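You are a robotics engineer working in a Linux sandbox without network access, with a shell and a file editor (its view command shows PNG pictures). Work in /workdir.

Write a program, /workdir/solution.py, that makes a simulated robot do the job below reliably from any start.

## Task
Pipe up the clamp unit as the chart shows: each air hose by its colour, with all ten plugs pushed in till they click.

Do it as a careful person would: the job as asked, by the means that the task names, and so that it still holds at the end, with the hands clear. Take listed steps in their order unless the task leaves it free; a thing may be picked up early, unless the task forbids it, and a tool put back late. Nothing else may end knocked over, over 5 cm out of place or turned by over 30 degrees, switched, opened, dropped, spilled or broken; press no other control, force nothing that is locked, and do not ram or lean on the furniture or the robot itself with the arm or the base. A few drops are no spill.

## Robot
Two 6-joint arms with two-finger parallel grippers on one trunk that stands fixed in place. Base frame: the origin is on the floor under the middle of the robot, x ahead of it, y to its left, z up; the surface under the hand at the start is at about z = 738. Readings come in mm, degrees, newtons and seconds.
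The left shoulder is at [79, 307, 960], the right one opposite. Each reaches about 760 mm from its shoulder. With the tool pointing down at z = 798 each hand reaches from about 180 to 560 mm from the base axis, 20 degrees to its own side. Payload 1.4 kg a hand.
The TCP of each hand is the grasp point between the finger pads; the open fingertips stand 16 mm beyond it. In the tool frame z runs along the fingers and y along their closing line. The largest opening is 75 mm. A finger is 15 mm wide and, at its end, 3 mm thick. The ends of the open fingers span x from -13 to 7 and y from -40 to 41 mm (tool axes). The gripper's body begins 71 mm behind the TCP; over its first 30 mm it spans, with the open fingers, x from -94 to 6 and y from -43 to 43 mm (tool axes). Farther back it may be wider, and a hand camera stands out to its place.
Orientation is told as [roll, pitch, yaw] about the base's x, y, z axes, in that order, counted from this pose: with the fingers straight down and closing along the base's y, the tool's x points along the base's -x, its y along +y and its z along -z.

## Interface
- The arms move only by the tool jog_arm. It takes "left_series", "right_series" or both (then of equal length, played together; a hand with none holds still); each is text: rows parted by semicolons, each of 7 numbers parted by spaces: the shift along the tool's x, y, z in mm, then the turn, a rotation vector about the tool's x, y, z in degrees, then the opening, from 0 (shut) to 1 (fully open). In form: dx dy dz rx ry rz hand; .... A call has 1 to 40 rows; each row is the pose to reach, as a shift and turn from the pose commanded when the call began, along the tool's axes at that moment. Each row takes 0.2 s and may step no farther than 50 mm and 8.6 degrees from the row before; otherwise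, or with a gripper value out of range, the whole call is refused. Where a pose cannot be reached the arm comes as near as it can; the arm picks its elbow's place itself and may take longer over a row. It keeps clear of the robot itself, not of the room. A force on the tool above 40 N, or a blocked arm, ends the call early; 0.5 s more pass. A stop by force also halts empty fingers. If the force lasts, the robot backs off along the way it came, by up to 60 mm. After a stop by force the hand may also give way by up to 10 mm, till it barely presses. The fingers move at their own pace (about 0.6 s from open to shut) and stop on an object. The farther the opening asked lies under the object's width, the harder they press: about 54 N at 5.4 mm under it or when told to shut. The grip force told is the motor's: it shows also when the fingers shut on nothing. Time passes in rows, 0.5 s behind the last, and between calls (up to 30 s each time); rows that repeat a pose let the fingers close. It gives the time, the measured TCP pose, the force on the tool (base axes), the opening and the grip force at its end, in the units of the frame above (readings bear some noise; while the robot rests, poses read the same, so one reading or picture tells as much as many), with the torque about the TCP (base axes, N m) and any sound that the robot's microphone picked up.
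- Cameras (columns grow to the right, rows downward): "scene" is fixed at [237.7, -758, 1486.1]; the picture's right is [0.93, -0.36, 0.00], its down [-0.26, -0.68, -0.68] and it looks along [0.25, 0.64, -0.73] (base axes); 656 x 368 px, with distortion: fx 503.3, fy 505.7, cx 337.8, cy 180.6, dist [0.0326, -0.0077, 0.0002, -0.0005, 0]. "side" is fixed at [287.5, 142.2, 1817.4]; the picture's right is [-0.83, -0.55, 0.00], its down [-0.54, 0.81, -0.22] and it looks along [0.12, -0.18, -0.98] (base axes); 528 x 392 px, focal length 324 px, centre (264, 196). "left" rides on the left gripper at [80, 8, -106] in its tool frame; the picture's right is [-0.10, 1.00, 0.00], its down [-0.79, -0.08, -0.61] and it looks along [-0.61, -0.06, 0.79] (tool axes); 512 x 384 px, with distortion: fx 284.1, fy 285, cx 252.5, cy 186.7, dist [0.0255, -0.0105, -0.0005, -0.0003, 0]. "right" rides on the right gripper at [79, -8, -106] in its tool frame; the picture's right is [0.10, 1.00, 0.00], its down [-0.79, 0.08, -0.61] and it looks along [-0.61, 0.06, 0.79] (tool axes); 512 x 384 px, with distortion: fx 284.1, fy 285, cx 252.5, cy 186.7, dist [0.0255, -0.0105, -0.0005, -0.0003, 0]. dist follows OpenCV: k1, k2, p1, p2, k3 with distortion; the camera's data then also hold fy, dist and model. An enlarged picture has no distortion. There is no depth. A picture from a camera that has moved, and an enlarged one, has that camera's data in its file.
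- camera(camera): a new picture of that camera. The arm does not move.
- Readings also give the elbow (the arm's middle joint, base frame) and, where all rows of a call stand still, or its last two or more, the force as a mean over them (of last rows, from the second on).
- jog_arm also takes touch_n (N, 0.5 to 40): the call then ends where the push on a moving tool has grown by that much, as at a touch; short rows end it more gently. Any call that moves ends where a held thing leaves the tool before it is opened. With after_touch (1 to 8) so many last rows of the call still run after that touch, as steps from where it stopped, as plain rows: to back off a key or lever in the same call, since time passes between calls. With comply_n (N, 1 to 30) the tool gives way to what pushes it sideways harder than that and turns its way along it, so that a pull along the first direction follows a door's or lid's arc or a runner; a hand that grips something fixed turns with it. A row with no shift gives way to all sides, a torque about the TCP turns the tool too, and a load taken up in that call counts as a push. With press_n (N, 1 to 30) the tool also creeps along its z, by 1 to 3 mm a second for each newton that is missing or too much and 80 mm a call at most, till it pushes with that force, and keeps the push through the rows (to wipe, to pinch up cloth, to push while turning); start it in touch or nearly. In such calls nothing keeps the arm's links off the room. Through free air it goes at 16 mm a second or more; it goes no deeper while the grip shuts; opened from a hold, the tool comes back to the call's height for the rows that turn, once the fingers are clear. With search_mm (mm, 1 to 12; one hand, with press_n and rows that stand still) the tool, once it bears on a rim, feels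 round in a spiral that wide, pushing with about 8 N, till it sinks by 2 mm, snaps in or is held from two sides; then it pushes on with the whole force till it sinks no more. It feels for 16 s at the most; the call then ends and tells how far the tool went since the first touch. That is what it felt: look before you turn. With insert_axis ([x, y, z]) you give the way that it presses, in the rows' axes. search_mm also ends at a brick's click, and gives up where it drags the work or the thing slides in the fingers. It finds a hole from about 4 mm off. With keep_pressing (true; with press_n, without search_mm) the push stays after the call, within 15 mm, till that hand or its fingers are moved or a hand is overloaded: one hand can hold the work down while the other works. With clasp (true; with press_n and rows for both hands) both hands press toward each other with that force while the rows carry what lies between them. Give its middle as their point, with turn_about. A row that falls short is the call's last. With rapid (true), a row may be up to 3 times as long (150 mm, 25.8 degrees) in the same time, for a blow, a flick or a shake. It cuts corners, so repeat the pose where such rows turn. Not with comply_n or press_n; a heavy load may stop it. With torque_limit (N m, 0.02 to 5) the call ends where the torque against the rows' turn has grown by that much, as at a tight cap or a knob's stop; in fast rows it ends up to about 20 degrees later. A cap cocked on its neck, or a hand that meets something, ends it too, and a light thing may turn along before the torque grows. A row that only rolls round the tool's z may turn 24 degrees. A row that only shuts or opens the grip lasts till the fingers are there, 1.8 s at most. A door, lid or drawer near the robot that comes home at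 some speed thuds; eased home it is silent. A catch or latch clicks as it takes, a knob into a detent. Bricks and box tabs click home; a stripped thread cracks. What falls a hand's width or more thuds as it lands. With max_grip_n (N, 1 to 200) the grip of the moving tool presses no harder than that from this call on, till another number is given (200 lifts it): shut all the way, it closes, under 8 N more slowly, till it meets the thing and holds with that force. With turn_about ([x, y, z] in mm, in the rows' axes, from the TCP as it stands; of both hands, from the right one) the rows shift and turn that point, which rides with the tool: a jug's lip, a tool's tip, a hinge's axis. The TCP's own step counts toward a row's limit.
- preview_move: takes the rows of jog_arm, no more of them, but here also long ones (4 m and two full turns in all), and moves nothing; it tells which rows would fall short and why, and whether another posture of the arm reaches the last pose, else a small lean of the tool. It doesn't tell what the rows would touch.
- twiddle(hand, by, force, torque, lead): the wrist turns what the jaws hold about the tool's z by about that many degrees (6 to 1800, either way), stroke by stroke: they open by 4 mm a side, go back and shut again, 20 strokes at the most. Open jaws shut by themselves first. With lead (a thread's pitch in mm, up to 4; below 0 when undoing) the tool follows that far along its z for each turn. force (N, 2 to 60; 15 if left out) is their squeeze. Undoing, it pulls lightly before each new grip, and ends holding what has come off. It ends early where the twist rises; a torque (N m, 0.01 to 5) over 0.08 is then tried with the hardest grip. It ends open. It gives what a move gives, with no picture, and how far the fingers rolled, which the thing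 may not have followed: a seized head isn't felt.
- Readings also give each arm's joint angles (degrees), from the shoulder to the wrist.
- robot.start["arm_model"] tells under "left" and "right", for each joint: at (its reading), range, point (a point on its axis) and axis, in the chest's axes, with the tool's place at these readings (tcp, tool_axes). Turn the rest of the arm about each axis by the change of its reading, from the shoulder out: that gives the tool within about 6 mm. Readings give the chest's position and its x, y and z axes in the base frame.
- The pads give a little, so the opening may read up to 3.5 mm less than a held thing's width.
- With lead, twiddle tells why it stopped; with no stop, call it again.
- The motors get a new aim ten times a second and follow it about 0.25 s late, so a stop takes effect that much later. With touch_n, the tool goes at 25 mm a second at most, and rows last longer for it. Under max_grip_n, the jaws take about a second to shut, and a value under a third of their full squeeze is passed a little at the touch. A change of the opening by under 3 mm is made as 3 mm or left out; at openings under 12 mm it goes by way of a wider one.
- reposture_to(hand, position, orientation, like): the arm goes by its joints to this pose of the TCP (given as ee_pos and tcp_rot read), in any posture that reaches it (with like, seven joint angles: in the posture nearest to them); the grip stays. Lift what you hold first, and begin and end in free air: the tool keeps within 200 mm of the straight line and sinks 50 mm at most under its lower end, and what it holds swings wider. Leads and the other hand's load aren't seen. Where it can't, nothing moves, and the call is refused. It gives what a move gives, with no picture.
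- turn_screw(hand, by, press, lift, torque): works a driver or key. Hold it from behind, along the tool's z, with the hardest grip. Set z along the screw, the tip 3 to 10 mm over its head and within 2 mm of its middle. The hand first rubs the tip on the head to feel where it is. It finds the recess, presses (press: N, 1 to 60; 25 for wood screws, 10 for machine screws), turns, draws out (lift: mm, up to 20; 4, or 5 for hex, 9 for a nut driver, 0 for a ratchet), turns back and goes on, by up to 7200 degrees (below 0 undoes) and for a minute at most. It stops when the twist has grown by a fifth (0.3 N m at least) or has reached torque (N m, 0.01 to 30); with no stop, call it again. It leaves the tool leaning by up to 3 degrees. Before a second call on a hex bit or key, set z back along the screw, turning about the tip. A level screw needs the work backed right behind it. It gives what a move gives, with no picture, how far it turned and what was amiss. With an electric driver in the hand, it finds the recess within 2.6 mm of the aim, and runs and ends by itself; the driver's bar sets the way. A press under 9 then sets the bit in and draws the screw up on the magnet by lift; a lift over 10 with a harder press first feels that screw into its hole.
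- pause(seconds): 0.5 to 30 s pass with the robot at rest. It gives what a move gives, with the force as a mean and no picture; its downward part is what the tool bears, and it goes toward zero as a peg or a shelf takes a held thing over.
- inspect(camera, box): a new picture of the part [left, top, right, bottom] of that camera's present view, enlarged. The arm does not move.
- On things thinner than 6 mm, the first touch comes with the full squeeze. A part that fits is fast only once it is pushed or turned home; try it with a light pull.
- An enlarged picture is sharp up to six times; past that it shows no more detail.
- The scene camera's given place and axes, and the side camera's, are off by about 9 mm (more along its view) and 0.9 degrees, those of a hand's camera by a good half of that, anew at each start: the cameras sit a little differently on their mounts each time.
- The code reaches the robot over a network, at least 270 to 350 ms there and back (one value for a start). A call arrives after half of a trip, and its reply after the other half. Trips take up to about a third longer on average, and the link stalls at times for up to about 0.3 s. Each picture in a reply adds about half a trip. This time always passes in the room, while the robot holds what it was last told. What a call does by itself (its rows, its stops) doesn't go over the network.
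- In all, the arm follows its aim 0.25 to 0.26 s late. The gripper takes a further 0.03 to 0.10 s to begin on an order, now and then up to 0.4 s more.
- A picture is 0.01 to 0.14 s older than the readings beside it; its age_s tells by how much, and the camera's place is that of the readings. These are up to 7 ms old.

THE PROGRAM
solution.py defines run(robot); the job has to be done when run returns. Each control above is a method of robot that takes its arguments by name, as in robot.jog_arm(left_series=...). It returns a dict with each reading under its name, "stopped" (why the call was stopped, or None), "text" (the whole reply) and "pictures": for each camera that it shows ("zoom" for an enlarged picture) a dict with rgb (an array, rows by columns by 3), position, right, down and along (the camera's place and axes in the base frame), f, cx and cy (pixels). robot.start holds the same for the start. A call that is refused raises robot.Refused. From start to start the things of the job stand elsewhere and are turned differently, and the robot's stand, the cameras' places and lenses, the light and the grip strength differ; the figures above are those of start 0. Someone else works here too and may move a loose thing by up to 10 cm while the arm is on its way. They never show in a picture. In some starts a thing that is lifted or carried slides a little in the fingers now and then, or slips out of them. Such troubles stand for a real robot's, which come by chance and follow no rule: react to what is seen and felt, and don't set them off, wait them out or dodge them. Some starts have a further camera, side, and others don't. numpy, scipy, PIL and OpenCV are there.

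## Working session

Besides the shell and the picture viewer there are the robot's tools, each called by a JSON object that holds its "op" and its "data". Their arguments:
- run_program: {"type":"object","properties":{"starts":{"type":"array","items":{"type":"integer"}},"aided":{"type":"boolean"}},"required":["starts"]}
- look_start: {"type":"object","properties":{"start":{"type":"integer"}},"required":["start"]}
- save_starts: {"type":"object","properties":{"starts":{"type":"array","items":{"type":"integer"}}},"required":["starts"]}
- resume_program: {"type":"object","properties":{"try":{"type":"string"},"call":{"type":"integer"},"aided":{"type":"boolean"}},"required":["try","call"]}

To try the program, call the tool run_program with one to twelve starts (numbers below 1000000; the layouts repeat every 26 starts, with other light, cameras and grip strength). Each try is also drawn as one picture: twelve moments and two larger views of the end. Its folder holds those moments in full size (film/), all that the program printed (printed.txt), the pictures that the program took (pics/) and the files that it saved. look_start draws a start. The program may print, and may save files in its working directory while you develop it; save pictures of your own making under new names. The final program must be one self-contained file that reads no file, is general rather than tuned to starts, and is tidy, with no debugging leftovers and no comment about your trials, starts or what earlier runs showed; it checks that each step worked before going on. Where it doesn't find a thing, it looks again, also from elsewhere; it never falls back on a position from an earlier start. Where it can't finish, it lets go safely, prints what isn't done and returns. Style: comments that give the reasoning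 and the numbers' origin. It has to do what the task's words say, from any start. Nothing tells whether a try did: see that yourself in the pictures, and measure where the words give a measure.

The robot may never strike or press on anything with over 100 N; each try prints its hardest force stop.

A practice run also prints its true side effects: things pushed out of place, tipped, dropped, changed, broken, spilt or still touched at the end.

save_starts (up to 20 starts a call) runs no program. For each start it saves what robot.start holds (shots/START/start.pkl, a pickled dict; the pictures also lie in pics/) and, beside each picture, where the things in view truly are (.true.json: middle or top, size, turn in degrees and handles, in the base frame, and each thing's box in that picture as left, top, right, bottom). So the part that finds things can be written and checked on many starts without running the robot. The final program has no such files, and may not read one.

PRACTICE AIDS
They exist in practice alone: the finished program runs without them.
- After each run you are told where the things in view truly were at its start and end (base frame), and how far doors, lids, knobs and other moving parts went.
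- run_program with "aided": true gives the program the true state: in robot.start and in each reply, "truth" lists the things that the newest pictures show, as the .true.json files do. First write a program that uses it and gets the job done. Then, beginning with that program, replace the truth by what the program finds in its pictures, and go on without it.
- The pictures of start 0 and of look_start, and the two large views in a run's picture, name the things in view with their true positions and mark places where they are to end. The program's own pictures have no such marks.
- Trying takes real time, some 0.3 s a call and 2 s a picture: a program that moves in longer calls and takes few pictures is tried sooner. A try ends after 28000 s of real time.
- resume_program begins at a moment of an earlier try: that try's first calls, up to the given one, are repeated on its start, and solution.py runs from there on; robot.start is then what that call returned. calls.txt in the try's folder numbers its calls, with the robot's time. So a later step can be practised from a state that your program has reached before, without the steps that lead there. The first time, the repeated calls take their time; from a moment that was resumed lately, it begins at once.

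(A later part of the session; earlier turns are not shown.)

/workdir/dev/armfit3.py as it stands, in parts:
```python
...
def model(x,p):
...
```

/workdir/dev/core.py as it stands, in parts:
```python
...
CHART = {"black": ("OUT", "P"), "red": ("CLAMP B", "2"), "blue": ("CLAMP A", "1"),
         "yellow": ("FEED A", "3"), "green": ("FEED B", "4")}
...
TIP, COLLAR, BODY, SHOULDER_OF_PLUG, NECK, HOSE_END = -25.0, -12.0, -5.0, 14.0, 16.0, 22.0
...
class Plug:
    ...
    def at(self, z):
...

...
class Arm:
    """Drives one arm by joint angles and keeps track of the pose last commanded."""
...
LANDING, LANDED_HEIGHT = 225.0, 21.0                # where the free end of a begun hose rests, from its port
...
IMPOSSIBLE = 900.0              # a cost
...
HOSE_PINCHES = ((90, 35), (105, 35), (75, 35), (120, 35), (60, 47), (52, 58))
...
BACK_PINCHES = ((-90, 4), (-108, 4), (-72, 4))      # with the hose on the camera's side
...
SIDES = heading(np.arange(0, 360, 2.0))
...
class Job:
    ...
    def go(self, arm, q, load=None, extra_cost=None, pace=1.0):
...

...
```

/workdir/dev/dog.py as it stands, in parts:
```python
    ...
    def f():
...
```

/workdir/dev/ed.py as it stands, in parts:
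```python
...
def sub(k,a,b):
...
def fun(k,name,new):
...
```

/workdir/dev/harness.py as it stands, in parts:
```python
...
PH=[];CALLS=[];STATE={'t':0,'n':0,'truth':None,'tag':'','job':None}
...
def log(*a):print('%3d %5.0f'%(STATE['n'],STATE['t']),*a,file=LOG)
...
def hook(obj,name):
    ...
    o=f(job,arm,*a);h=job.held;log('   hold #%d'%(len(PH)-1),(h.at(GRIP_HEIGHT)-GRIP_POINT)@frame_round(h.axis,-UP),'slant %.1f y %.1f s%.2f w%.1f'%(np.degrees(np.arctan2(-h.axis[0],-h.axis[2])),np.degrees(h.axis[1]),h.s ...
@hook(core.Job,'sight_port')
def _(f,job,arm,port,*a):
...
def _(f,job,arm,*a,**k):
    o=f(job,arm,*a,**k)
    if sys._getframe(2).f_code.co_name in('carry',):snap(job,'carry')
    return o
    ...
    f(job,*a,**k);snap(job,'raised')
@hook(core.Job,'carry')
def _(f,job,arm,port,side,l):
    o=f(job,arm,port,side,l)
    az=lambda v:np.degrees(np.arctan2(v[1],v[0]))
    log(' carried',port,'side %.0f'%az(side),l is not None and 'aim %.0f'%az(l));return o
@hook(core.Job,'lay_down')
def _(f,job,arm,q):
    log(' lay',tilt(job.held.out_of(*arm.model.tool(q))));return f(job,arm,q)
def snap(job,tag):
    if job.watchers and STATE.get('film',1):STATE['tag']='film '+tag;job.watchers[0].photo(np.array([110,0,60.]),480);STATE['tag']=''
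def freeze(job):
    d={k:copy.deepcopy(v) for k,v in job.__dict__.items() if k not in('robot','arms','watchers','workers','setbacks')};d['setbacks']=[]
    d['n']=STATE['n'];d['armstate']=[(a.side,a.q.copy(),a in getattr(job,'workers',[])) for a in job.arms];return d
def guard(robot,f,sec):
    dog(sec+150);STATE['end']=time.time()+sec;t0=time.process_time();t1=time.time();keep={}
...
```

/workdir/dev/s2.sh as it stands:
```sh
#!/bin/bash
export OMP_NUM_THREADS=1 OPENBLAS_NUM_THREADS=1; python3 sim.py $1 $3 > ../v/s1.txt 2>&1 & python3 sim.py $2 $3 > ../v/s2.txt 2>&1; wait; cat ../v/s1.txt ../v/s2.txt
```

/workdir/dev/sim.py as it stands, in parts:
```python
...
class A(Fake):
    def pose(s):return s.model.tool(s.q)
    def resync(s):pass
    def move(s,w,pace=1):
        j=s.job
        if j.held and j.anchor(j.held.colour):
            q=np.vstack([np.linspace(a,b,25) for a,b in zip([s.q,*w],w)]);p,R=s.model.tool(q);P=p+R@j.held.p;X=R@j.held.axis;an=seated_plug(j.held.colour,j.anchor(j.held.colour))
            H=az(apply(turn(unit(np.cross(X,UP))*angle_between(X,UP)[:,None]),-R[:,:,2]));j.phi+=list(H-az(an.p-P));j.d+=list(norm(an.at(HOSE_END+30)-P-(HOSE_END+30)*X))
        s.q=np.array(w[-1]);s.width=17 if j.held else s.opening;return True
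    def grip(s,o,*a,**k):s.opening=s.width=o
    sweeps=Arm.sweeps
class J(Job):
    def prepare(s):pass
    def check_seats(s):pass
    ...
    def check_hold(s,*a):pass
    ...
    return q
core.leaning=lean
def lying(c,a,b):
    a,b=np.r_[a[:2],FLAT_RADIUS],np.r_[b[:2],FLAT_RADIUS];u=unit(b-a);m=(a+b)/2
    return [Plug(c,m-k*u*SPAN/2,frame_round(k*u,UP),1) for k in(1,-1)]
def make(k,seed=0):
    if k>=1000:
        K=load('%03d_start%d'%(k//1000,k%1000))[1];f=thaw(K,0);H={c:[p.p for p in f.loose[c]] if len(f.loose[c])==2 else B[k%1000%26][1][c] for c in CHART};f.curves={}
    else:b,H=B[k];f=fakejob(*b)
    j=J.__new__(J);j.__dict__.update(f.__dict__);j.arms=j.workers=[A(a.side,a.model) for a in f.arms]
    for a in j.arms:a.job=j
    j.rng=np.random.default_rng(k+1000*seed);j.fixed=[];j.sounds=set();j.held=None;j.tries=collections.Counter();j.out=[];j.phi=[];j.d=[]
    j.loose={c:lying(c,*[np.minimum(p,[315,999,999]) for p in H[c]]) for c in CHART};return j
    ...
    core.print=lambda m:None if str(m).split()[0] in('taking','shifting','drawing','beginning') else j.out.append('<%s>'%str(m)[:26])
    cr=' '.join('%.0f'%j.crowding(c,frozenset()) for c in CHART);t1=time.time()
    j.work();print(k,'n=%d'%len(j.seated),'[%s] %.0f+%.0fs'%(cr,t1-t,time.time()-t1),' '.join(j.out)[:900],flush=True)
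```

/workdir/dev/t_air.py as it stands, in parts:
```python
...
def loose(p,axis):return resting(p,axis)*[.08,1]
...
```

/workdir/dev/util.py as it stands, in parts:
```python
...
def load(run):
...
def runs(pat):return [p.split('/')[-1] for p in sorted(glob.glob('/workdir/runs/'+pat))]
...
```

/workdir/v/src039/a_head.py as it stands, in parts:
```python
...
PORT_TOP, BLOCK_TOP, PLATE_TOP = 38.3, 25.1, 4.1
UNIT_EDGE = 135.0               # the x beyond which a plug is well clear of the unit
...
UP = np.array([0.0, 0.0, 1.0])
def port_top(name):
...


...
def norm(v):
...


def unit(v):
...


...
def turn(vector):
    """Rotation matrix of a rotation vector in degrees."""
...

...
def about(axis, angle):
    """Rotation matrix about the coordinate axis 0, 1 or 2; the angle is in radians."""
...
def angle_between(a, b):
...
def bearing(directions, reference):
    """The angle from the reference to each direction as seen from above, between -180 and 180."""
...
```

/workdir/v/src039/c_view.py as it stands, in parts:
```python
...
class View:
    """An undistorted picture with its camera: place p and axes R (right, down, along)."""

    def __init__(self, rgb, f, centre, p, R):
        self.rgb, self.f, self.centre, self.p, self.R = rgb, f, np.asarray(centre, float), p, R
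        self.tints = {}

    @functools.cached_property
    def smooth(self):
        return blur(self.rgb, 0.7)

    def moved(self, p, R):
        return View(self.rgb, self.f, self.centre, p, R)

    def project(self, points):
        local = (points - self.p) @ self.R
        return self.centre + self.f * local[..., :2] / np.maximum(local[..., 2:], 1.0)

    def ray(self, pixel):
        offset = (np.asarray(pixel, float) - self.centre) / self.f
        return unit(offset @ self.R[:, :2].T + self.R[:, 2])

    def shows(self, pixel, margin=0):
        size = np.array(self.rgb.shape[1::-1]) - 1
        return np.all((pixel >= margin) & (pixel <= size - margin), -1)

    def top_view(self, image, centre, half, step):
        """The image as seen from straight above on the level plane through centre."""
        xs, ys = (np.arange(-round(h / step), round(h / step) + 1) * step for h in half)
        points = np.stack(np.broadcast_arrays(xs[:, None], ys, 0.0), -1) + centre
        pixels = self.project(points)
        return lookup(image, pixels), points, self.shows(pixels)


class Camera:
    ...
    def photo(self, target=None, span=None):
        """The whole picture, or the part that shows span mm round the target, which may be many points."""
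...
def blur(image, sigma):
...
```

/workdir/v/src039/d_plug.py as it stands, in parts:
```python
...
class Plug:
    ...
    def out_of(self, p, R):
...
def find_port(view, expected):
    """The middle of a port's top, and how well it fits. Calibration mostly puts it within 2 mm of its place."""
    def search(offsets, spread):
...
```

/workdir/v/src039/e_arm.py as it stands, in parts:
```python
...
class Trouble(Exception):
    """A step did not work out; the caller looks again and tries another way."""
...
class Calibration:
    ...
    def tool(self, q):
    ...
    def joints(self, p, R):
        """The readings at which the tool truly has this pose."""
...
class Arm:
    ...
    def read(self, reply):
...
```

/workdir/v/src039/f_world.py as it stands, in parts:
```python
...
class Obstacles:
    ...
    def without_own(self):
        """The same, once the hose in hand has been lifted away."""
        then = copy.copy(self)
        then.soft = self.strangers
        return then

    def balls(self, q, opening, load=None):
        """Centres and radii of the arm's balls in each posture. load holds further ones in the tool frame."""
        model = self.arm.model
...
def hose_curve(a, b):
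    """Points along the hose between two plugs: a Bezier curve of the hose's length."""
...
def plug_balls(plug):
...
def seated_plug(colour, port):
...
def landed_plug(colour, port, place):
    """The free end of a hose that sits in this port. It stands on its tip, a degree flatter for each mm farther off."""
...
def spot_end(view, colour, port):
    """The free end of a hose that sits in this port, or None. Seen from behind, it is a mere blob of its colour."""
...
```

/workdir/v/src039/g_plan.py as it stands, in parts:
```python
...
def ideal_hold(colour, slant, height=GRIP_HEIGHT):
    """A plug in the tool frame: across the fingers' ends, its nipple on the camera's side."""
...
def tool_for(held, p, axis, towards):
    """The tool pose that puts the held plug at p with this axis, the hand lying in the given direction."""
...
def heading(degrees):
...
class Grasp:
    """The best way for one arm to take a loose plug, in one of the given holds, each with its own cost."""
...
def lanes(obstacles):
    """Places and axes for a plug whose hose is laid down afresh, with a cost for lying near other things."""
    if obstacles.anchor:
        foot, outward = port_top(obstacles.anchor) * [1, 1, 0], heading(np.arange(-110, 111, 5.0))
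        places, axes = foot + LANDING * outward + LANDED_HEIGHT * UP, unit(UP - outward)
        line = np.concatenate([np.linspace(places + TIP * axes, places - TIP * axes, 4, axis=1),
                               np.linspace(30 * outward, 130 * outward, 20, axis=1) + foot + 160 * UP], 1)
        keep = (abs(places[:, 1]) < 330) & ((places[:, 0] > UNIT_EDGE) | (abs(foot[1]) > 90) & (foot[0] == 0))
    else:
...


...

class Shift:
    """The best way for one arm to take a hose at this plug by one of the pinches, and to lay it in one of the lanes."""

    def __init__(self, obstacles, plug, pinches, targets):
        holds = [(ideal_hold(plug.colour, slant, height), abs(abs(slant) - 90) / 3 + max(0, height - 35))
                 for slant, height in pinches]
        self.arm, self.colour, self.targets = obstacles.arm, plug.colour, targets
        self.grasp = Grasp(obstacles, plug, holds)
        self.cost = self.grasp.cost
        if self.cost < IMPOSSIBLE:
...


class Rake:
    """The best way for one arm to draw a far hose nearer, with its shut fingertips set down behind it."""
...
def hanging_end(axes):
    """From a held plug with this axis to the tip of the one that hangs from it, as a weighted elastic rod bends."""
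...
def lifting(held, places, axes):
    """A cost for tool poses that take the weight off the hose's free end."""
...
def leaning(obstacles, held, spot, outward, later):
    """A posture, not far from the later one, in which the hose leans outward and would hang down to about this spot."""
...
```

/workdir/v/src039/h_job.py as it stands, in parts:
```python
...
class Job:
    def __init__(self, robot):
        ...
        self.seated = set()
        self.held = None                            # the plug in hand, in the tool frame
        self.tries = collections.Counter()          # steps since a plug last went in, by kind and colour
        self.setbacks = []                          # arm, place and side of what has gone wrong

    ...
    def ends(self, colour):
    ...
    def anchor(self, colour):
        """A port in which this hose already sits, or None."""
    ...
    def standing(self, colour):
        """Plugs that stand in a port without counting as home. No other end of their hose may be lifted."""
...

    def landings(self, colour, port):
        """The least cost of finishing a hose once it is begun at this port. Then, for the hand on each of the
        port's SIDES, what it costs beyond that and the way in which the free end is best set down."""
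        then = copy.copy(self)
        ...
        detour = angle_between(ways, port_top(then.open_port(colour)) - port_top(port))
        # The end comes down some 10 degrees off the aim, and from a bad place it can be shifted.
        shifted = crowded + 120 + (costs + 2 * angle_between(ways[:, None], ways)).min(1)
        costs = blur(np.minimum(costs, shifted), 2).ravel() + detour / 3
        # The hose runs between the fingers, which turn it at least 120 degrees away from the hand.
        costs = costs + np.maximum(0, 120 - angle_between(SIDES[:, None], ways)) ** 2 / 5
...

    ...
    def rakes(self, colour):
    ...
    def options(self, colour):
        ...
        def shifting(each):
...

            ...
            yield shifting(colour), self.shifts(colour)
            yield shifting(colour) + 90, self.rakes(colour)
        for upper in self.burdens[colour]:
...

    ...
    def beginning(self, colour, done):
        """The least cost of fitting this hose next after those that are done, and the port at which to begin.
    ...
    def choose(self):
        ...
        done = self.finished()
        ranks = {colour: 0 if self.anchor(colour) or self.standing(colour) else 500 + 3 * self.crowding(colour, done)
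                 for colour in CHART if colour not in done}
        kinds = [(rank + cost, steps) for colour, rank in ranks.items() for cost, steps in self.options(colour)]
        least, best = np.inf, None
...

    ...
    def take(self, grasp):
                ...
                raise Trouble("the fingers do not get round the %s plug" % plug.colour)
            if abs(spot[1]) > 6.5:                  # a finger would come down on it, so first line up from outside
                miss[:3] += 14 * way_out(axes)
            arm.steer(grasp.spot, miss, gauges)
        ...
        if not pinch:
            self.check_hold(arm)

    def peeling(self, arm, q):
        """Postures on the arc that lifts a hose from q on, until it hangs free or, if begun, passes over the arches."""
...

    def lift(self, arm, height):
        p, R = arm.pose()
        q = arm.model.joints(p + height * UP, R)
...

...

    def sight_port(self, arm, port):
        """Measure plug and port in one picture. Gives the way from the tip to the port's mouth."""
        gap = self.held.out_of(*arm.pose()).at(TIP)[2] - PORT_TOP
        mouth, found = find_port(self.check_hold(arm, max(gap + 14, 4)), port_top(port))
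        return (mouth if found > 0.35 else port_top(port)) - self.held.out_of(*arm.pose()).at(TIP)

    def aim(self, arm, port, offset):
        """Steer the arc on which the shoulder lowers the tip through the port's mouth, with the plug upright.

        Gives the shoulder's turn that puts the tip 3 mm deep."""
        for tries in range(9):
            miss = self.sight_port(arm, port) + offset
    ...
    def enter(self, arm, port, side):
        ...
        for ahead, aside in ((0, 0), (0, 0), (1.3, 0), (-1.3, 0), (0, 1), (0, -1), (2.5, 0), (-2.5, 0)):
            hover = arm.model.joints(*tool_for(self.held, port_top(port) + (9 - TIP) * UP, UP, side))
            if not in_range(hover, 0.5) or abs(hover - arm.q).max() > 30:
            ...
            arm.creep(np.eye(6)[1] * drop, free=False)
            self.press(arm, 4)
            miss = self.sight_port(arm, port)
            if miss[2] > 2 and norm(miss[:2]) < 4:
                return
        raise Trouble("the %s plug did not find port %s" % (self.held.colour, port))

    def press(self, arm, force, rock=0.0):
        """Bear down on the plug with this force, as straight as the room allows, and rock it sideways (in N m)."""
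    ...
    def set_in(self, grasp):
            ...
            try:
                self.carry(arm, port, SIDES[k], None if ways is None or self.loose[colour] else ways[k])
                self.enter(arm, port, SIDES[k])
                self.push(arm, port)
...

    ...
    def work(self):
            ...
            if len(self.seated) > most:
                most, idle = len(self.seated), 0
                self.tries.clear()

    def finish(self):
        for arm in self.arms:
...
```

View /workdir/v/a.png

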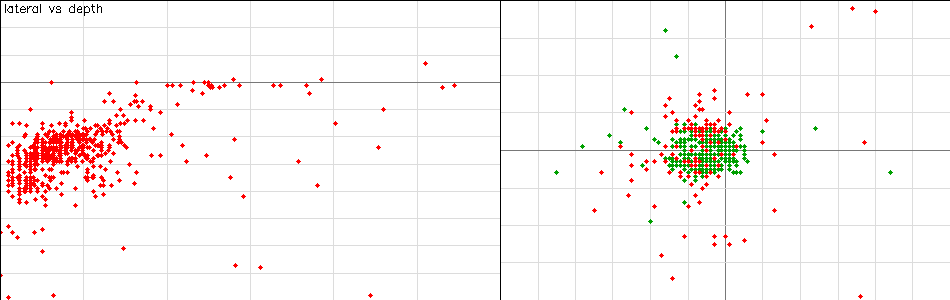

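```bash
cd /workdir; sed -n 40,325p src/d_*.py
```

```text
    if colour not in view.tints:
        hue, saturation, value = cv2.split(cv2.cvtColor(blur(view.rgb, 0.6), cv2.COLOR_RGB2HSV))
        chroma = saturation * value
        if colour == "black":                               # mid grey where it mirrors a lamp
            share = np.clip((150 - value) / 65, 0, 1) * np.clip((22 - chroma) / 10, 0, 1)
        else:
            middle, tolerance, least = PAINTS[colour]
            glare = (value > 235) & (abs(hue - 55) < 8)     # brass then turns pale lemon
            share = (np.clip((tolerance - abs((hue - middle + 180) % 360 - 180)) / 8, 0, 1)
                     * np.clip((chroma / (value + 5) + 0.3 * glare - least) / 0.11, 0, 1))
        view.tints[colour] = cv2.morphologyEx(share.astype(np.float32), cv2.MORPH_CLOSE, disc(1))
    return view.tints[colour]


def colour_match(view, colour, distance):
    """A function that tells, from 0 to 1, how well plugs at p with these axes fit the picture's colours."""
    sigma = max(0.5, 0.6 * view.f / distance)
    own, brass = tint(view, colour), tint(view, "brass")
    layers = blur(np.dstack([own, brass]), sigma)
    # Each patch: heights, offsets across, the radius it lies on, then weights for own colour and brass.
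    patches = [((-3.5, 0.5, 4.5, 8.5, 12.5), (-6.8, -3, 3, 6.8), 8.3, (0.40, 0)),
               ((-10.7, -8.5, -6.3), (-6.8, -3, 0, 3, 6.8), 8.3, (0, 0.40)),
               ((18, 22, 26, 30), (-1.5, 1.5), 0, (0.20, 0)),
               ((-3, 2, 7, 12), (-10.5, 10.5), 0, (-0.15, 0)),
               ((19, 23), (-7.5, 7.5), 0, (-0.15, 0)),
               ((-11, -8.5, -6), (-10.5, 10.5), 0, (0, -0.15)),
               ((-16,), (-7.5, 7.5), 0, (-0.05, -0.10)),
               ((-19, -23), (-2, 2), 0, (-0.05, -0.20))]
    samples = np.array([(z, across, np.sqrt(max(radius ** 2 - across ** 2, 0)), *np.divide(weights, len(zs) * len(ys)))
                        for zs, ys, radius, weights in patches for z in zs for across in ys])

    def match(p, axis):
        points = p[..., None, :] + samples[:, 2::-1] @ np.swapaxes(frame_round(axis, view.p - p), -1, -2)
        pixels = view.project(points)
        return np.einsum("...ij,ij,...i->...", lookup(layers, pixels), samples[:, 3:], view.shows(pixels))

    return match


def rough_fit(view, colour, places, axes, scatter, prior):
    """The best colour match near these guesses, by scattering new ones ever more closely round the best."""
    rng = np.random.default_rng(0)
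    match = colour_match(view, colour, norm(places[0] - view.p))
    sight = unit(places[0] - view.p)
    places, axes = places[:, None], axes[:, None]
    for size, kept in ((1, 40), (0.7, 16), (0.5, 8), (0.35, 4), (0.25, 3), (0.15, 2), (0.1, 1), (0.06, 1)):
        noise = rng.normal(size=(len(axes), max(12, 400 // len(axes)), 7)) * size
        noise[:, 0] = 0
        places = places + scatter * noise[..., :3] + 2 * scatter * noise[..., 3:4] * sight
        axes = unit(axes + 0.25 * noise[..., 4:])
        score = match(places, axes) - 0.03 * np.log1p((prior(places, axes) ** 2).sum(-1))
        rows = np.argsort(-score.max(1))[:kept]
        best = rows, score[rows].argmax(1)
        places, axes = places[best][:, None], axes[best][:, None]
    p, axis = places[0, 0], axes[0, 0]
    return Plug(colour, p, frame_round(axis, view.p - p), match(p, axis))


def hexagon_edges(eye, radius, lengthwise, rings):
    """Points on those edges of a hexagonal prism that the eye sees, each with the edge's direction."""
    angles = np.radians(np.arange(7) * 60)
    corners = radius * np.c_[np.cos(angles), np.sin(angles), np.zeros(7)]
    middles = (corners[:-1] + corners[1:]) / 2
    facing = np.sum(unit(middles) * unit(eye - middles), 1)
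    near_end = [z for z in rings[:1] + rings[-1:] if np.sign(z) * unit(eye)[2] > 0.65]
    edges = []
    for k in range(6):
        if max(facing[k], facing[k - 1]) > 0:
            edges += [(corners[k] + z * UP, UP) for z in lengthwise]
        side = corners[k + 1] - corners[k]
        edges += [(corners[k] + share * side + z * UP, unit(side))
                  for z in (rings if facing[k] > 0.15 else near_end) for share in (0.2, 0.4, 0.6, 0.8)]
    return edges


def round_edges(eye, profile):
    """The same for the two outlines of a turned part, given as heights and radii."""
    out, edges = unit(eye * [1, 1, 0]), []
    for z, radius in profile:
        cosine = min(radius / norm(eye[:2]), 1)
        edges += [(radius * (cosine * out + side * np.sqrt(1 - cosine ** 2) * np.cross(UP, out)) + z * UP, UP)
                  for side in (-1, 1)]
    return edges


def plug_edges(eye):
    lengthwise = np.r_[np.linspace(COLLAR + 1, BODY - 1, 5), np.linspace(BODY + 1.5, SHOULDER_OF_PLUG - 1.5, 7)]
    return (hexagon_edges(eye, CORNER_RADIUS, lengthwise, (COLLAR, BODY, SHOULDER_OF_PLUG))
            + round_edges(eye, [(z, NIPPLE_RADIUS) for z in (-22.3, -21, -19.7, -14.3, -13.2)])
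            + round_edges(eye, [(18, 4.53), (19.5, 4.33), (21, 4.13)]))


def find_edges(view, points, directions, reach):
    """The clearest edge across each point, within reach mm: its pixel, its normal and its contrast."""
    pixels = view.project(points)
    along = unit(view.project(points + 0.1 * directions) - pixels)
    normal = along[:, ::-1] * [1, -1]
    scale = view.f / norm(points[0] - view.p)
    count = int(np.ceil(reach * scale)) + 2
    steps = np.arange(-count - 1, count + 2)
    places = (pixels[:, None, None] + steps[:, None, None] * normal[:, None, None]
              + np.linspace(-0.5, 0.5, 5)[:, None] * scale * along[:, None, None])
    profile = lookup(view.smooth, places).mean(2)
    slope = norm(profile[:, 2:] - profile[:, :-2])
    inner = slope[:, 1:-1]
    peaks = (inner >= slope[:, :-2]) & (inner >= slope[:, 2:])
    k = (peaks * np.sqrt(inner) * np.exp(-(steps[2:-2] / count) ** 2)).argmax(1)
    before, peak, after = (slope[np.arange(len(k)), k + i] for i in range(3))
    offset = steps[2:-2][k] + np.clip(vertex(before, peak, after), -1, 1)
    contrast = peak * peaks.any(1) * view.shows(pixels, count)
    return pixels + offset[:, None] * normal, normal, contrast


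def edge_fit(view, p, R, edges, prior, reaches):
    """Move a model onto the picture's edges. Gives its pose and the share of its edges that were found."""
    probes = np.vstack([np.zeros(6), 0.01 * np.eye(6)])
    probe_turns = turn(probes[:, 3:])
    for reach in reaches:
        points, directions = np.transpose(edges((view.p - p) @ R), (1, 0, 2))
        pixels, normal, contrast = find_edges(view, p + points @ R.T, directions @ R.T, reach)
        trust = np.clip((contrast - 2) / 8, 0, 1)           # the grain alone makes edges of 2 grey levels
        tolerance = max(0.5, 0.25 * reach * view.f / norm(p - view.p))
        for widen in (3, 1.5, 1, 1):
            ps, Rs = p + probes[:, :3], probe_turns @ R
            misses = np.sum((view.project(ps[:, None] + points @ Rs.transpose(0, 2, 1)) - pixels) * normal, -1)
            weight = np.sqrt(trust) / (1 + (misses[0] / (widen * tolerance)) ** 2)
            residuals = np.c_[misses * weight / (2 * tolerance), prior(ps, Rs[..., 2]), probes / 5]
            step = np.linalg.lstsq((residuals[1:] - residuals[0]).T / 0.01, -residuals[0], rcond=None)[0]
            p, R = p + step[:3], turn(step[3:]) @ R
    return p, R, np.mean(trust / (1 + (misses[0] / tolerance) ** 2))


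def fine_fit(view, guesses, prior):
    """Refine rough poses on the hexagon's edges. Colour tells little about the roll, the lean towards the
    camera and the distance, and a glaring facet draws it aside: so these are varied until the edges fit well."""
    rng, colour = np.random.default_rng(0), guesses[0].colour
    match = colour_match(view, colour, norm(guesses[0].p - view.p))

    def attempt(start, roll=0, aside=0, lean=0, slide=0, nearer=0, reaches=(2, 1.2, 0.7)):
        sight = unit(view.p - start.p)
        across = unit(np.cross(start.axis, sight))
        p, R, found = edge_fit(view, start.at(slide) + nearer * sight + aside * across,
                               turn(lean * across) @ start.R @ turn([0, 0, roll]), plug_edges, prior, reaches)
        # Seen end on, the long edges shrink to points, which fit anywhere.
        odd = 0.01 * np.log1p((prior(p, R[:, 2]) ** 2).sum()) + 0.15 * (R[:, 2] @ sight) ** 20
        # Shadows and fingers pass for black as well, so that a black plug never matches as well as the others.
        return Plug(colour, p, R, 0.6 * found + 0.4 * match(p, R[:, 2]) - odd + 0.06 * (colour == "black"))

    fits = [attempt(guess, roll) for guess in guesses for roll in range(0, 60, 10)]
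    if max(fit.score for fit in fits) < 0.7:
        fits += [attempt(guesses[0], roll, aside) for roll in (0, 20, 40) for aside in (-6, -3, 3, 6)]
    for _ in range(4):
        best = max(fits, key=lambda fit: fit.score)
        if best.score > 0.84:
            break
        fits += [attempt(start, *rng.normal(size=5) * [20, 1, 14, 1.5, 5]) for start in 6 * [best] + 3 * guesses[:1]]
    return attempt(max(fits, key=lambda fit: fit.score), reaches=(0.7, 0.5, 0.4))


def resting(p, axis):
    """Prior of a loose plug: it mostly rests on the table or leans on the chart, and never tip upwards."""
    rise = axis[..., 2]
    flank = FLAT_RADIUS * np.sqrt(np.maximum(1 - rise ** 2, 0))
    lowest = p[..., 2] + np.minimum.reduce([TIP * rise - flank / 3, COLLAR * rise - flank, NECK * rise - flank])
    on_table = lowest / np.where(lowest > 0, 5, 1.5)
    on_chart = 3 + abs((p - [CHART_FOOT, 0, 0]) @ CHART_NORMAL) / 10
    return np.stack([np.minimum(on_table, on_chart), np.minimum(rise, 0) / 0.3], -1)


def all_directions(count):
    """Unit vectors spread evenly from straight up to a little under the level."""
    height = np.linspace(0.99, -0.25, count)
    angle = np.arange(count) * np.pi * (3 - np.sqrt(5))
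    return np.c_[np.sqrt(1 - height ** 2) * np.cos(angle), np.sqrt(1 - height ** 2) * np.sin(angle), height]


def spot_plugs(view, colour, count):
    """Rough poses of what looks most like plugs of this colour: brass next to a thick blob of it."""
    def depth_inside(mask):
        return cv2.distanceTransform(mask.astype(np.uint8), cv2.DIST_L2, 5).clip(0, 1e3) * mm

    pixels = np.dstack(np.indices(view.rgb.shape[:2])[::-1])
    rays = view.ray(pixels)
    distance = (view.p[2] - 12) / np.maximum(-rays[..., 2], 0.05)
    mm = distance / view.f
    blob = depth_inside(tint(view, colour) > 0.5)
    if colour == "yellow":                          # collar and body run together
        merit, offset = np.minimum(blob, 12) / 2 - 2, 0
    else:
        merit, offset = np.minimum(depth_inside(tint(view, "brass") > 0.4), 4) - 1, (COLLAR + BODY) / 2
        merit -= 0.4 * np.maximum(depth_inside(blob < 4.5) - 10, 0) + 0.05 * depth_inside(blob < 6).clip(0, 20) - 0.5
    merit *= np.all(abs((view.p + distance[..., None] * rays)[..., :2] - [250, 0]) < [380, 600], -1)
    for name in PORTS:                              # the ports' nuts are of brass as well
        nut = port_top(name) - 10 * UP
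        merit[norm(pixels - view.project(nut)) * norm(nut - view.p) < 13 * view.f] = 0
    axes = all_directions(160)
    raised = np.maximum(0, np.arange(len(axes)) % 7 - 4) * 45.0
    plugs = []
    for _ in range(count):
        peak = np.unravel_index(merit.argmax(), merit.shape)
        if merit[peak] <= 0:
            break
        merit[norm(pixels - pixels[peak]) * mm[peak] < 14] = 0
        places = view.p + np.outer(distance[peak] - raised, rays[peak]) - offset * axes
        plugs.append(rough_fit(view, colour, places, axes, 2.5, resting))
    return sorted(plugs, key=lambda plug: -plug.score)


def refit(view, plug, prior):
    """Find again a plug that should be within a few millimetres of the given pose."""
    rough = rough_fit(view, plug.colour, np.tile(plug.p, (30, 1)), np.tile(plug.axis, (30, 1)), 2.5, prior)
    rough.R = frame_round(rough.axis, plug.R[:, 0])
    return fine_fit(view, [rough, plug], prior)


def measure(view, colour, expected=None):
    """A loose plug in an enlarged picture: where it is expected, or else anywhere; at rest, or else in the air."""
    def afloat(p, axis):
        return resting(p, axis) * np.where(p[..., 2:] > FLAT_RADIUS, [0.06, 1], 1)

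    fits = []
    if expected:
        fits.append(refit(view, expected, afloat if resting(expected.p, expected.axis)[0] > 2 else resting))
    if all(fit.score < 0.7 for fit in fits):
        fits += [fine_fit(view, [guess], resting) for guess in spot_plugs(view, colour, 2)]
    best = max(fits, key=lambda fit: fit.score, default=None)
    if best and 0.3 < best.score < 0.8:
        heights, axes = np.arange(320) % 16 * 10.0, all_directions(320)
        places = best.p + np.outer(np.minimum(heights, 0.5 * norm(view.p - best.p)), unit(view.p - best.p))
        raised = fine_fit(view, [rough_fit(view, colour, places, axes, 2.5, afloat), best], afloat)
        return raised if raised.score > best.score + 0.06 else best
    return best


def off_line(view, plug, other):
    """How far the other plug lies from the line of sight to this one."""
    return norm(np.cross(other.p - view.p, unit(plug.p - view.p)))


def is_open(view, port):
    return any(norm(find_marks(view, 2)[0] - port_top(port)) < 1)


def stands_high(views, seated):
    """Whether the clearest of the pictures shows that this plug is not home. One that is reads within 2 mm."""
    def prior(p, axis):
        return np.concatenate([(p - seated.p) / [1, 1, 8], axis[..., :2] / 0.02], -1)

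    fits = [refit(view, Plug(seated.colour, seated.at(rise), seated.R), prior) for view in views for rise in (0, 6, 12)]
    found = max(fits, key=lambda fit: fit.score, default=seated)
    return found.score > 0.48 and found.p[2] - seated.p[2] > 3


def port_edges(eye):
    """A port: a bevelled steel sleeve on a brass nut. The origin is the middle of its top."""
    edges = round_edges(eye, [(z, 9.8) for z in np.linspace(-7.3, -1.7, 8)])
    facing = np.arctan2(eye[1], eye[0])
    rims = [(9.0, 0, 0), (9.8, -8.05, 0)] + [(9.0, 0, np.pi)] * int(unit(eye)[2] > 0.03)
    for radius, z, side in rims:
        for angle in facing + side + np.linspace(-1.15, 1.15, 8):
            out = np.array([np.cos(angle), np.sin(angle), 0])
            edges.append((radius * out + z * UP, np.cross(UP, out)))
    return edges + hexagon_edges(eye, 10.8, np.linspace(-12.4, -9.2, 3), ())


def find_port(view, expected):
    """The middle of a port's top, and how well it fits. Calibration mostly puts it within 2 mm of its place."""
    def search(offsets, spread):
        def prior(p, axis):
            return np.concatenate([(p - expected) / spread, axis[..., :2] / 0.01], -1)

        fits = [edge_fit(view, expected + aside * across + up * UP, np.eye(3), port_edges, prior, (1.5, 0.7))
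                for aside, up in zip(*grid(offsets, offsets))]
        p, R, _ = max(fits, key=lambda fit: fit[2] - 0.007 * (norm(fit[0] - expected) / spread) ** 2)
        return edge_fit(view, p, R, port_edges, prior, (0.5, 0.4))[::2]

    across = unit(np.cross(UP, view.p - expected))
    near = search((0, -2.5, 2.5), 1.5)
    wide = near if near[1] > 0.6 else search(np.arange(-7.5, 8, 2.5), 4.0)
    return wide if wide[1] > max(0.5, near[1] + 0.1) else near
```

```bash
cd /workdir/dev; cat > t_land4.py <<'E'
from util import *
import re
az=lambda v:np.degrees(np.arctan2(v[...,1],v[...,0]))
R=[]
for r in runs('03[3-9]_*')+runs('044_*'):
    try:L=open('/workdir/runs/%s/trace.txt'%r).read().split('\n');K=load(r)[1]
    except:continue
    for i,l in enumerate(L):
        m=re.search(r'^ *(\d+).*carried (.*) side (\S+) aim (\S+)',l)
        if not m:continue
        n,port,side,aim=int(m[1]),m[2],float(m[3]),float(m[4]);c=[c for c in CHART if port in CHART[c]][0]
        J=[j for j in K['jobs'] if j['n']>n]
        if not J or port not in J[0]['seated'] or port_top(port)[0]>0:continue
        j=J[0];nx=next((x.split('## ')[1].split()[0] for x in L[i:] if re.search('## (taking|shifting|beginning)',x)),'')
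        ray=port_top(port)[:2]+np.outer(np.arange(20,225,3),heading(aim)[:2]);cross=[]
        for e in CHART:
            if set(CHART[e])<=j['seated']:
                s=np.linspace(*[port_top(p)[:2] for p in CHART[e][::-1]],41);d=norm(ray[:,None]-s).min(0)
                if d.min()<6:cross.append('%s%.1f'%(e[:3],d.argmin()/40))
        got=az(j['loose'][c][0].p-port_top(port)) if j['loose'][c] else np.nan
        R.append((bool(cross),nx,got-aim))
        if cross or nx=='beginning':print(r[:3],r[9:],c,'side %.0f aim %.0f got %.0f'%(side,aim,got),cross,nx)
import collections
print(collections.Counter(x[:2] for x in R))
E
python3 t_land4.py; grep -n "def photo" -A28 ../src/c_view.py
```

```text
035 102 blue side 160 aim -10 got 22 ['red0.5'] taking
035 200 blue side 156 aim -10 got 21 ['red0.5'] taking
035 201 blue side 156 aim -10 got 25 ['red0.5'] taking
035 205 green side -108 aim 10 got -4 ['yel0.5'] taking
035 209 green side -88 aim 10 got 16 ['yel0.5'] taking
035 21 blue side 104 aim -10 got -0 ['red0.5'] taking
035 211 blue side 100 aim -10 got 18 ['red0.5'] taking
035 211 green side -100 aim 10 got -17 ['yel0.5'] taking
037 111 blue side 168 aim -15 got -40 ['red0.4'] taking
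037 322 green side -92 aim 20 got 33 ['yel0.4'] taking
037 322 green side -92 aim 20 got 16 ['yel0.4'] taking
037 322 blue side 112 aim -10 got 36 ['red0.5'] taking
037 323 yellow side 136 aim -20 got -17 [] beginning
037 323 yellow side 124 aim -20 got -24 [] beginning
037 323 yellow side 124 aim -20 got -60 [] beginning
037 8 green side 52 aim -50 got nan [] beginning
038 320 green side 48 aim -50 got -50 [] beginning
038 320 green side 46 aim -50 got 4 [] beginning
038 323 green side -114 aim 0 got nan ['yel0.5'] beginning
038 323 green side -112 aim 0 got 46 ['yel0.5'] beginning
038 323 green side -112 aim 0 got 55 ['yel0.5'] beginning
038 323 green side -112 aim 0 got -60 ['yel0.5'] shifting
038 400 green side -92 aim 15 got -30 ['yel0.4'] taking
038 400 blue side 110 aim -10 got 35 ['red0.5'] taking
038 402 blue side 120 aim 0 got 22 ['red0.5'] taking
038 403 green side -112 aim 0 got -36 ['yel0.5'] taking
038 405 blue side 88 aim -25 got -5 ['red0.4'] taking
038 405 green side -112 aim 10 got -17 ['yel0.5'] taking
038 408 green side -104 aim 15 got 17 ['yel0.4'] taking
044 320 red side 64 aim -50 got -30 ['bla0.3'] taking
044 320 blue side 86 aim -20 got -15 ['red0.4'] taking
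044 574 green side 40 aim -100 got nan [] beginning
044 574 green side 38 aim -80 got nan [] beginning
044 574 green side 50 aim -70 got 9 [] beginning
044 574 green side 96 aim -100 got nan [] beginning
044 574 green side 40 aim -80 got 38 [] beginning
044 599 green side 168 aim 0 got 50 ['yel0.5'] beginning
044 599 green side 168 aim 0 got 45 ['yel0.5'] beginning
044 599 green side 168 aim 0 got -60 ['yel0.5'] taking
Counter({(False, 'taking'): 149, (False, 'shifting'): 34, (True, 'taking'): 22, (False, 'beginning'): 11, (True, 'beginning'): 5, (True, 'shifting'): 1})
50:    def photo(self, target=None, span=None):
51-        """The whole picture, or the part that shows span mm round the target, which may be many points."""
52-        box = np.r_[0, 0, self.size]
53-        if target is not None:
54-            depth = max(np.mean((target - self.p) @ self.R[:, 2]), 50)
55-            pixels = View(None, self.f, self.centre, self.p, self.R).project(np.atleast_2d(target))
56-            size = self.size * np.clip(max((np.ptp(pixels, 0) + span * self.f / depth) / self.size), 1 / 6, 1)
57-            corner = np.clip((pixels.min(0) + pixels.max(0) - size) / 2, 0, self.size - size)
58-            box = np.r_[corner, corner + size]
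59-        picture = self.robot.inspect(camera=self.name, box=[int(round(b)) for b in box])["pictures"]["zoom"]
60-        return View(np.ascontiguousarray(picture["rgb"]), picture["f"],
61-                    [picture["cx"] - 0.5, picture["cy"] - 0.5], self.p, self.R)
62-
63-
64-def lookup(image, pixels):
65-    """Bilinear samples of an image at an array of pixel places of any shape."""
66-    flat = pixels.reshape(-1, 2).astype(np.float32)
67-    padded = np.resize(flat, (len(flat) // 256 + 1, 256, 2))    # remap wants a small 2D map
68-    values = cv2.remap(image, padded, None, cv2.INTER_LINEAR, borderMode=cv2.BORDER_REPLICATE)
69-    return values.reshape(-1, *image.shape[2:])[:len(flat)].reshape(pixels.shape[:-1] + image.shape[2:])
70-
71-
72-def blur(image, sigma):
73-    return cv2.GaussianBlur(image.astype(np.float32), (0, 0), sigma)
74-
75-
76-def disc(radius):
77-    size = 2 * max(1, int(round(radius))) + 1
78-    return cv2.getStructuringElement(cv2.MORPH_ELLIPSE, (size, size))
```

```bash
cd /workdir/dev; cat > e.py <<'E'
from ed import *
sub('g','+ foot + 160 * UP], 1)','+ foot + 152 * UP], 1)')
sub('g','''        holds = [(ideal_hold(plug.colour, slant, height), abs(abs(slant) - 90) / 3 + max(0, height - 35))
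                 for slant, height in pinches]
        self.arm, self.colour, self.targets = obstacles.arm, plug.colour, targets
        self.grasp = Grasp(obstacles, plug, holds)
''','''        self.arm, self.colour, self.targets = obstacles.arm, plug.colour, targets
        self.grasp = pinching(obstacles, plug, pinches)
''')
sub('g','''class Shift:
''','''def pinching(obstacles, plug, pinches):
    """The best of these pinches for taking a hose at this plug."""
    return Grasp(obstacles, plug, [(ideal_hold(plug.colour, slant, height), abs(abs(slant) - 90) / 3 + max(0, height - 35))
                                   for slant, height in pinches])


class Shift:
''')
sub('h','''        self.held = None                            # the plug in hand, in the tool frame
''','''        self.held = None                            # the plug in hand, in the tool frame
        self.mouth = None                           # where the hand's camera has the port that this plug is going to
''')
sub('h','''        then = copy.copy(self)
        then.seated, then.loose = self.seated | {port}, {**self.loose, colour: []}
        least, places''','''        then = self.once_begun(colour, port)
        least, places''')
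sub('h','''        # The end comes down some 10 degrees off the aim, and from a bad place it can be shifted.
        shifted = crowded + 120 + (costs + 2 * angle_between(ways[:, None], ways)).min(1)
        costs = blur(np.minimum(costs, shifted), 2).ravel() + detour / 3
''','''        # The end comes down some 10 degrees off the aim. From a bad lane it can be shifted, from beyond them all hardly.
        shifted = crowded + 120 + (costs + 2 * angle_between(ways[:, None], ways)).min(1)
        costs = np.pad(np.minimum(costs, shifted), 6, constant_values=costs.min() + 400)
        costs = blur(costs, 2).ravel()[6:-6] + detour / 3
''')
sub('h','''    def landings(self, colour, port):
''','''    def once_begun(self, colour, port):
        """The job as it will stand with the first plug of this hose in this port."""
        then = copy.copy(self)
        then.seated, then.loose = self.seated | {port}, {**self.loose, colour: []}
        return then

    def once_done(self, colours):
        """The job with these hoses fitted and no others about."""
        then = copy.copy(self)
        then.seated = {port for colour in colours for port in CHART[colour]}
        then.loose = {colour: [] for colour in CHART}
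        then.curves = {colour: hose_curve(*then.ends(colour)) for colour in colours}
        return then

    def landings(self, colour, port):
''')
sub('h','''        then = copy.copy(self)
        then.seated = {port for each in done for port in CHART[each]}
        then.loose = {each: [] for each in CHART}
        then.curves = {each: hose_curve(*then.ends(each)) for each in done}
        options = []
''','''        then, options = self.once_done(done), []
''')
fun('h','crowding','''
    @functools.cache
    def fetching(self, colour, done):
        """A cost for getting at this hose where it lies, past the arches of those that are done."""
        others = frozenset(CHART) - {colour}
        if len(self.loose[colour]) < 2 or done != others and self.fetching(colour, others) == 0:
            return 0
        then, cost = self.once_done(done), IMPOSSIBLE
        for pinches, arm, plug in itertools.product((HOSE_PINCHES, BACK_PINCHES), self.workers, self.loose[colour]):
            cost = min(cost, pinching(then.obstacles(arm), plug, pinches).cost)
            if cost < 50:
                return 0
        return min(cost, *(150 + Rake(then.obstacles(arm), colour, self.curves[colour], []).cost for arm in self.workers))

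    def crowding(self, colour, done):
        """The least cost of getting at all the hoses and open ports, if this hose comes next after those that are done."""
        rest = [self.crowding(each, done | {colour}) for each in CHART if each not in done | {colour}]
        return self.beginning(colour, done)[0] + self.fetching(colour, done) / 2 + min(rest, default=0)
''')
sub('h','yield shifting(colour) + 90, self.rakes(colour)','yield shifting(colour) + 90 + 60 * self.tries[Rake, colour], self.rakes(colour)')
sub('h','''                most, idle = len(self.seated), 0
                self.tries.clear()
''','''                most, idle = len(self.seated), 0
                self.tries.clear()
                self.fetching.cache_clear()
''')
sub('h','''        ranks = {colour: 0 if self.anchor(colour) or self.standing(colour) else 500 + 3 * self.crowding(colour, done)
                 for colour in CHART if colour not in done}
''','''        ranks = {colour: 0 if self.anchor(colour) or self.standing(colour) else 500 + 3 * self.crowding(colour, done)
                 for colour in CHART if colour not in done}
''')
sub('h','''            if abs(spot[1]) > 6.5:                  # a finger would come down on it, so first line up from outside
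''','''            if abs(spot[1]) > 6.5 or tries == 3:    # a finger would come down on it or sticks: line up from outside
''')
fun('h','carry','''
    def carry(self, arm, port, side):
        """Bring the held plug over the port."""
        held = self.held
        over = over_port(arm, held, port, side)
        self.go(arm, over, plug_balls(held), self.strain if self.anchor(held.colour) else self.lifting, 0.35)
        if norm(arm.pose()[0] - arm.model.tool(over)[0]) > 30:
            raise Trouble("the %s hose holds the hand back" % held.colour)

    def land(self, arm, port, side, way):
        """Bring the first plug of a hose over the port, and in passing set the free end down that way from it.

        Each hose has a curl of its own. If that takes the end to where it is hard to get at, aim off and try again."""
        held, colour, foot = self.held, self.held.colour, port_top(port) * [1, 1, 0]
        obstacles, over = self.obstacles(arm, seated_plug(colour, port)), over_port(arm, held, port, side)
        _, places, _, crowded, costs = self.once_begun(colour, port).lanes(colour)
        goal, aim, way_back = foot + LANDING * way, way, []
        beside = goal[0] < UNIT_EDGE
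        for _ in range(3):
            # The end has to bear on the table before the plug is turned upright, or the hose would swing round.
            low = leaning(obstacles, held, foot + 135 * aim - 135 * UP, aim, over)
            high = leaning(obstacles, held, foot + (LANDING - 20) * aim + (10 + PORT_TOP * beside) * UP, aim, low)
            self.loose[colour] = []
            for q, extra_cost in (*way_back, (high, self.strain), (low, self.lifting)):
                self.go(arm, q, plug_balls(held), extra_cost, 0.35)
            self.loose[colour] = [landed_plug(colour, port, goal)]
            self.carry(arm, port, side)
            sightings = (spot_end(eye.photo(goal, 450), colour, port) for eye in self.watchers + [arm] * int(beside))
            end = next(filter(None, sightings), None)
            if end:
                got, wanted = ((costs - crowded)[norm(places - place).argmin()] for place in (end.p, goal))
                astray = angle_between((places - foot) * [1, 1, 0], (end.p - foot) * [1, 1, 0]).min() > 8
                miss = bearing(end.p - foot, way) * (astray or got > wanted + 400)
            else:                                   # beside the unit, an end that is not seen hangs over the table's edge
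                miss = 35 * np.sign(way[1]) * beside
            if abs(miss) < 12:
                return
            aim, way_back = turn(-np.clip(0.8 * miss, -45, 45) * UP) @ aim, [(low, None), (high, None)]
''')
fun('g','lifting','''
def over_port(arm, held, port, side):
    return arm.model.joints(*tool_for(held, seated_plug(held.colour, port).p + 45 * UP, UP, side))
''')
sub('h','''    def lift(self, arm, height):
''','''    def lifting(self, places, axes):
        """A cost for tool poses that take the weight off the hose's free end."""
        end = places + axes @ self.held.p + hanging_end(axes @ self.held.axis)
        return np.maximum(0, 100 + end[..., 2]) ** 2 / 300

    def lift(self, arm, height):
''')
sub('h','''                self.carry(arm, port, SIDES[k], None if ways is None or self.loose[colour] else ways[k])
''','''                if ways is None or self.loose[colour]:
                    self.carry(arm, port, SIDES[k])
                else:
                    self.land(arm, port, SIDES[k], ways[k])
''')
fun('h','sight_port','''
    def sight_port(self, arm, port):
        """Measure plug and port in one picture. Gives the way from the tip to the port's mouth."""
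        gap = self.held.out_of(*arm.pose()).at(TIP)[2] - PORT_TOP
        view = self.check_hold(arm, max(gap + 14, 4))
        mouth, found = find_port(view, self.mouth)
        if found > 0.5:                             # across the line of sight, a picture beats the calibration
            sight, offset = unit(mouth - view.p), mouth - port_top(port)
            self.mouth = port_top(port) + (offset - offset @ sight * sight) * [1, 1, 0.5]
        return (mouth if found > 0.35 else self.mouth) - self.held.out_of(*arm.pose()).at(TIP)
''')
sub('h','''        self.check_hold(arm)
        for ahead, aside''','''        self.check_hold(arm)
        self.mouth = port_top(port)
        for ahead, aside''')
sub('h','tool_for(self.held, port_top(port) + (9 - TIP) * UP, UP, side)','tool_for(self.held, self.mouth + (9 - TIP) * UP, UP, side)')
sub('h','''            self.press(arm, 4)
            miss = self.sight_port(arm, port)
            if miss[2] > 2 and norm(miss[:2]) < 4:
                return
''','''            for force in (4, 8):                    # the mouth is a funnel, some 2 mm wide and deep
                self.press(arm, force)
                miss = self.sight_port(arm, port)
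                if miss[2] > 2 and norm(miss[:2]) < 4:
                    return
                if miss[2] < 0.5 or norm(miss[:2]) > 2.5:
                    break
''')
s=open('harness.py').read()
a=s.index("@hook(core.Job,'carry')");b=s.index("@hook(core.Job,'lay_down')")
s=s[:a]+'''az=lambda v:np.degrees(np.arctan2(v[1],v[0]))
@hook(core.Job,'carry')
def _(f,job,arm,port,side):
    o=f(job,arm,port,side);l=sys._getframe(2).f_locals.get('aim')
    log(' carried',port,'side %.0f'%az(side),l is not None and 'aim %.0f'%az(l));return o
@hook(core,'spot_end')
def _(f,view,c,port):
    o=f(view,c,port)
    if STATE['job'].held:log(' end seen',o and '%.0f'%az(o.p-port_top(port)),'#%d'%(len(PH)-1))
    return o
'''+s[b:]
s=s.replace("in('carry',)","in('carry','land')")
open('harness.py','w').write(s)
s=open('sim.py').read().replace("j.fixed=[];","j.fixed=[];j.watchers=[];").replace("    sweeps=Arm.sweeps\n","    sweeps=Arm.sweeps\n    def photo(s,*a):return s.job\n").replace("core.leaning=lean\n","core.leaning=lean\ncore.spot_end=lambda j,c,p:j.loose[c][0]\n")
open('sim.py','w').write(s)
E
python3 e.py; cd ..; python3 build.py; cd dev; grep -n "def bearing" -A4 ../src/a_head.py; time ./s2.sh 44502,44574 44599,44596
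```

```text
93:def bearing(directions, reference):
94-    """The angle from the reference to each direction as seen from above, between -180 and 180."""
95-    return np.degrees(np.arctan2(np.cross(reference, directions)[..., 2], (reference * directions)[..., :2].sum(-1)))
96-
97-
Traceback (most recent call last):
  File "/workdir/dev/sim.py", line 67, in <module>
    cr=' '.join('%.0f'%j.crowding(c,frozenset()) for c in CHART);t1=time.time()
  File "/workdir/dev/sim.py", line 67, in <genexpr>
    cr=' '.join('%.0f'%j.crowding(c,frozenset()) for c in CHART);t1=time.time()
                       ~~~~~~~~~~^^^^^^^^^^^^^^^
  File "/workdir/dev/core.py", line 1989, in crowding
    rest = [self.crowding(each, done | {colour}) for each in CHART if each not in done | {colour}]
            ~~~~~~~~~~~~~^^^^^^^^^^^^^^^^^^^^^^^
  File "/workdir/dev/core.py", line 1989, in crowding
    rest = [self.crowding(each, done | {colour}) for each in CHART if each not in done | {colour}]
            ~~~~~~~~~~~~~^^^^^^^^^^^^^^^^^^^^^^^
  File "/workdir/dev/core.py", line 1989, in crowding
    rest = [self.crowding(each, done | {colour}) for each in CHART if each not in done | {colour}]
            ~~~~~~~~~~~~~^^^^^^^^^^^^^^^^^^^^^^^
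  File "/workdir/dev/core.py", line 1990, in crowding
    return self.beginning(colour, done)[0] + self.fetching(colour, done) / 2 + min(rest, default=0)
                                             ~~~~~~~~~~~~~^^^^^^^^^^^^^^
  File "/workdir/dev/core.py", line 1985, in fetching
    return min(cost, *(150 + Rake(then.obstacles(arm), colour, self.curves[colour], []).cost for arm in self.workers))
  File "/workdir/dev/core.py", line 1985, in <genexpr>
    return min(cost, *(150 + Rake(then.obstacles(arm), colour, self.curves[colour], []).cost for arm in self.workers))
                                                               ~~~~~~~~~~~^^^^^^^^
KeyError: 'green'
44599 n=10 [364 317 305 305 343] 38+100s | red>2:r 6 s160 @10 | red>CB:r 8 s-48 | bla>P:r 5 s170 @-2 | bla>OT:r 7 s-52 | blu>1:r 13 s162 @10 | blu>CA:r 81 s-60 !phi122/d194 | yel>3:r 28 s170 @-33 | yel>FA:r 6 s-94 | gre>4:r 24 s168 @-9 | gre>FB:r 8 s-108
44596 n=10 [231 215 187 205 183] 55+71s | blu Shift:l 26 | blu>1:l 4 s-154 @26 | blu>CA:l 7 s88 | red>2:r 44 s170 @-24 | red>CB:r 16 s-68 !phi118/d193 | bla>P:l 21 s-174 @27 | bla>OT:l 13 s68 | yel Shift:r 71 | yel>3:r 2 s168 @-32 | yel>FA:r 7 s-112 | gre Shift:r 44 | gre>4:r 2 s-120 @-21 | gre>FB:r 7 s-128
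real	4m25.448s
user	3m25.255s
sys	0m13.050s
```

```bash
cd /workdir/dev; sed -i "s/^    cr=' '.join/    j.survey([]);cr=' '.join/" sim.py; time ./s2.sh 44502 44574
```

```text
44502 n=10 [361 362 342 345 387] 92+168s | bla>P:r 6 s148 @29 | bla>OT:l 9 s88 | red>2:r 58 s152 @31 | red>CB:l 10 s112 | blu Shift:l 94 | blu>1:l 14 s-172 @37 | blu>CA:l 7 s100 | gre Shift:r 80 | gre>4:r 6 s142 @-45 | gre>FB:r 3 s-126 | yel Rake:r 54 | yel Shift:r 43 | yel>3:r 6 s170 @-24 | yel>FA:r 34 s-62
44574 n=10 [412 425 403 460 361] 74+100s | blu>1:l 14 s154 @25 | blu>CA:l 3 s52 | gre Shift:l 91 | gre>4:l 34 (aim-90 miss[1 1 0] lean-92/23) (aim-90 miss[ -2  69 -57] lean-93/15) s40 @-90 | gre>FB:r 7 s-162 | red Shift:l 8 | red>2:l 4 s170 @28 | red>CB:l 3 s38 | yel Shift:l 12 | yel>3:l 10 s174 @25 | yel>FA:l 5 s60 | bla Shift:l 8 | bla>P:l 4 s170 @35 | bla>OT:l 4 s36
real	4m20.701s
user	6m52.974s
sys	0m12.640s
```

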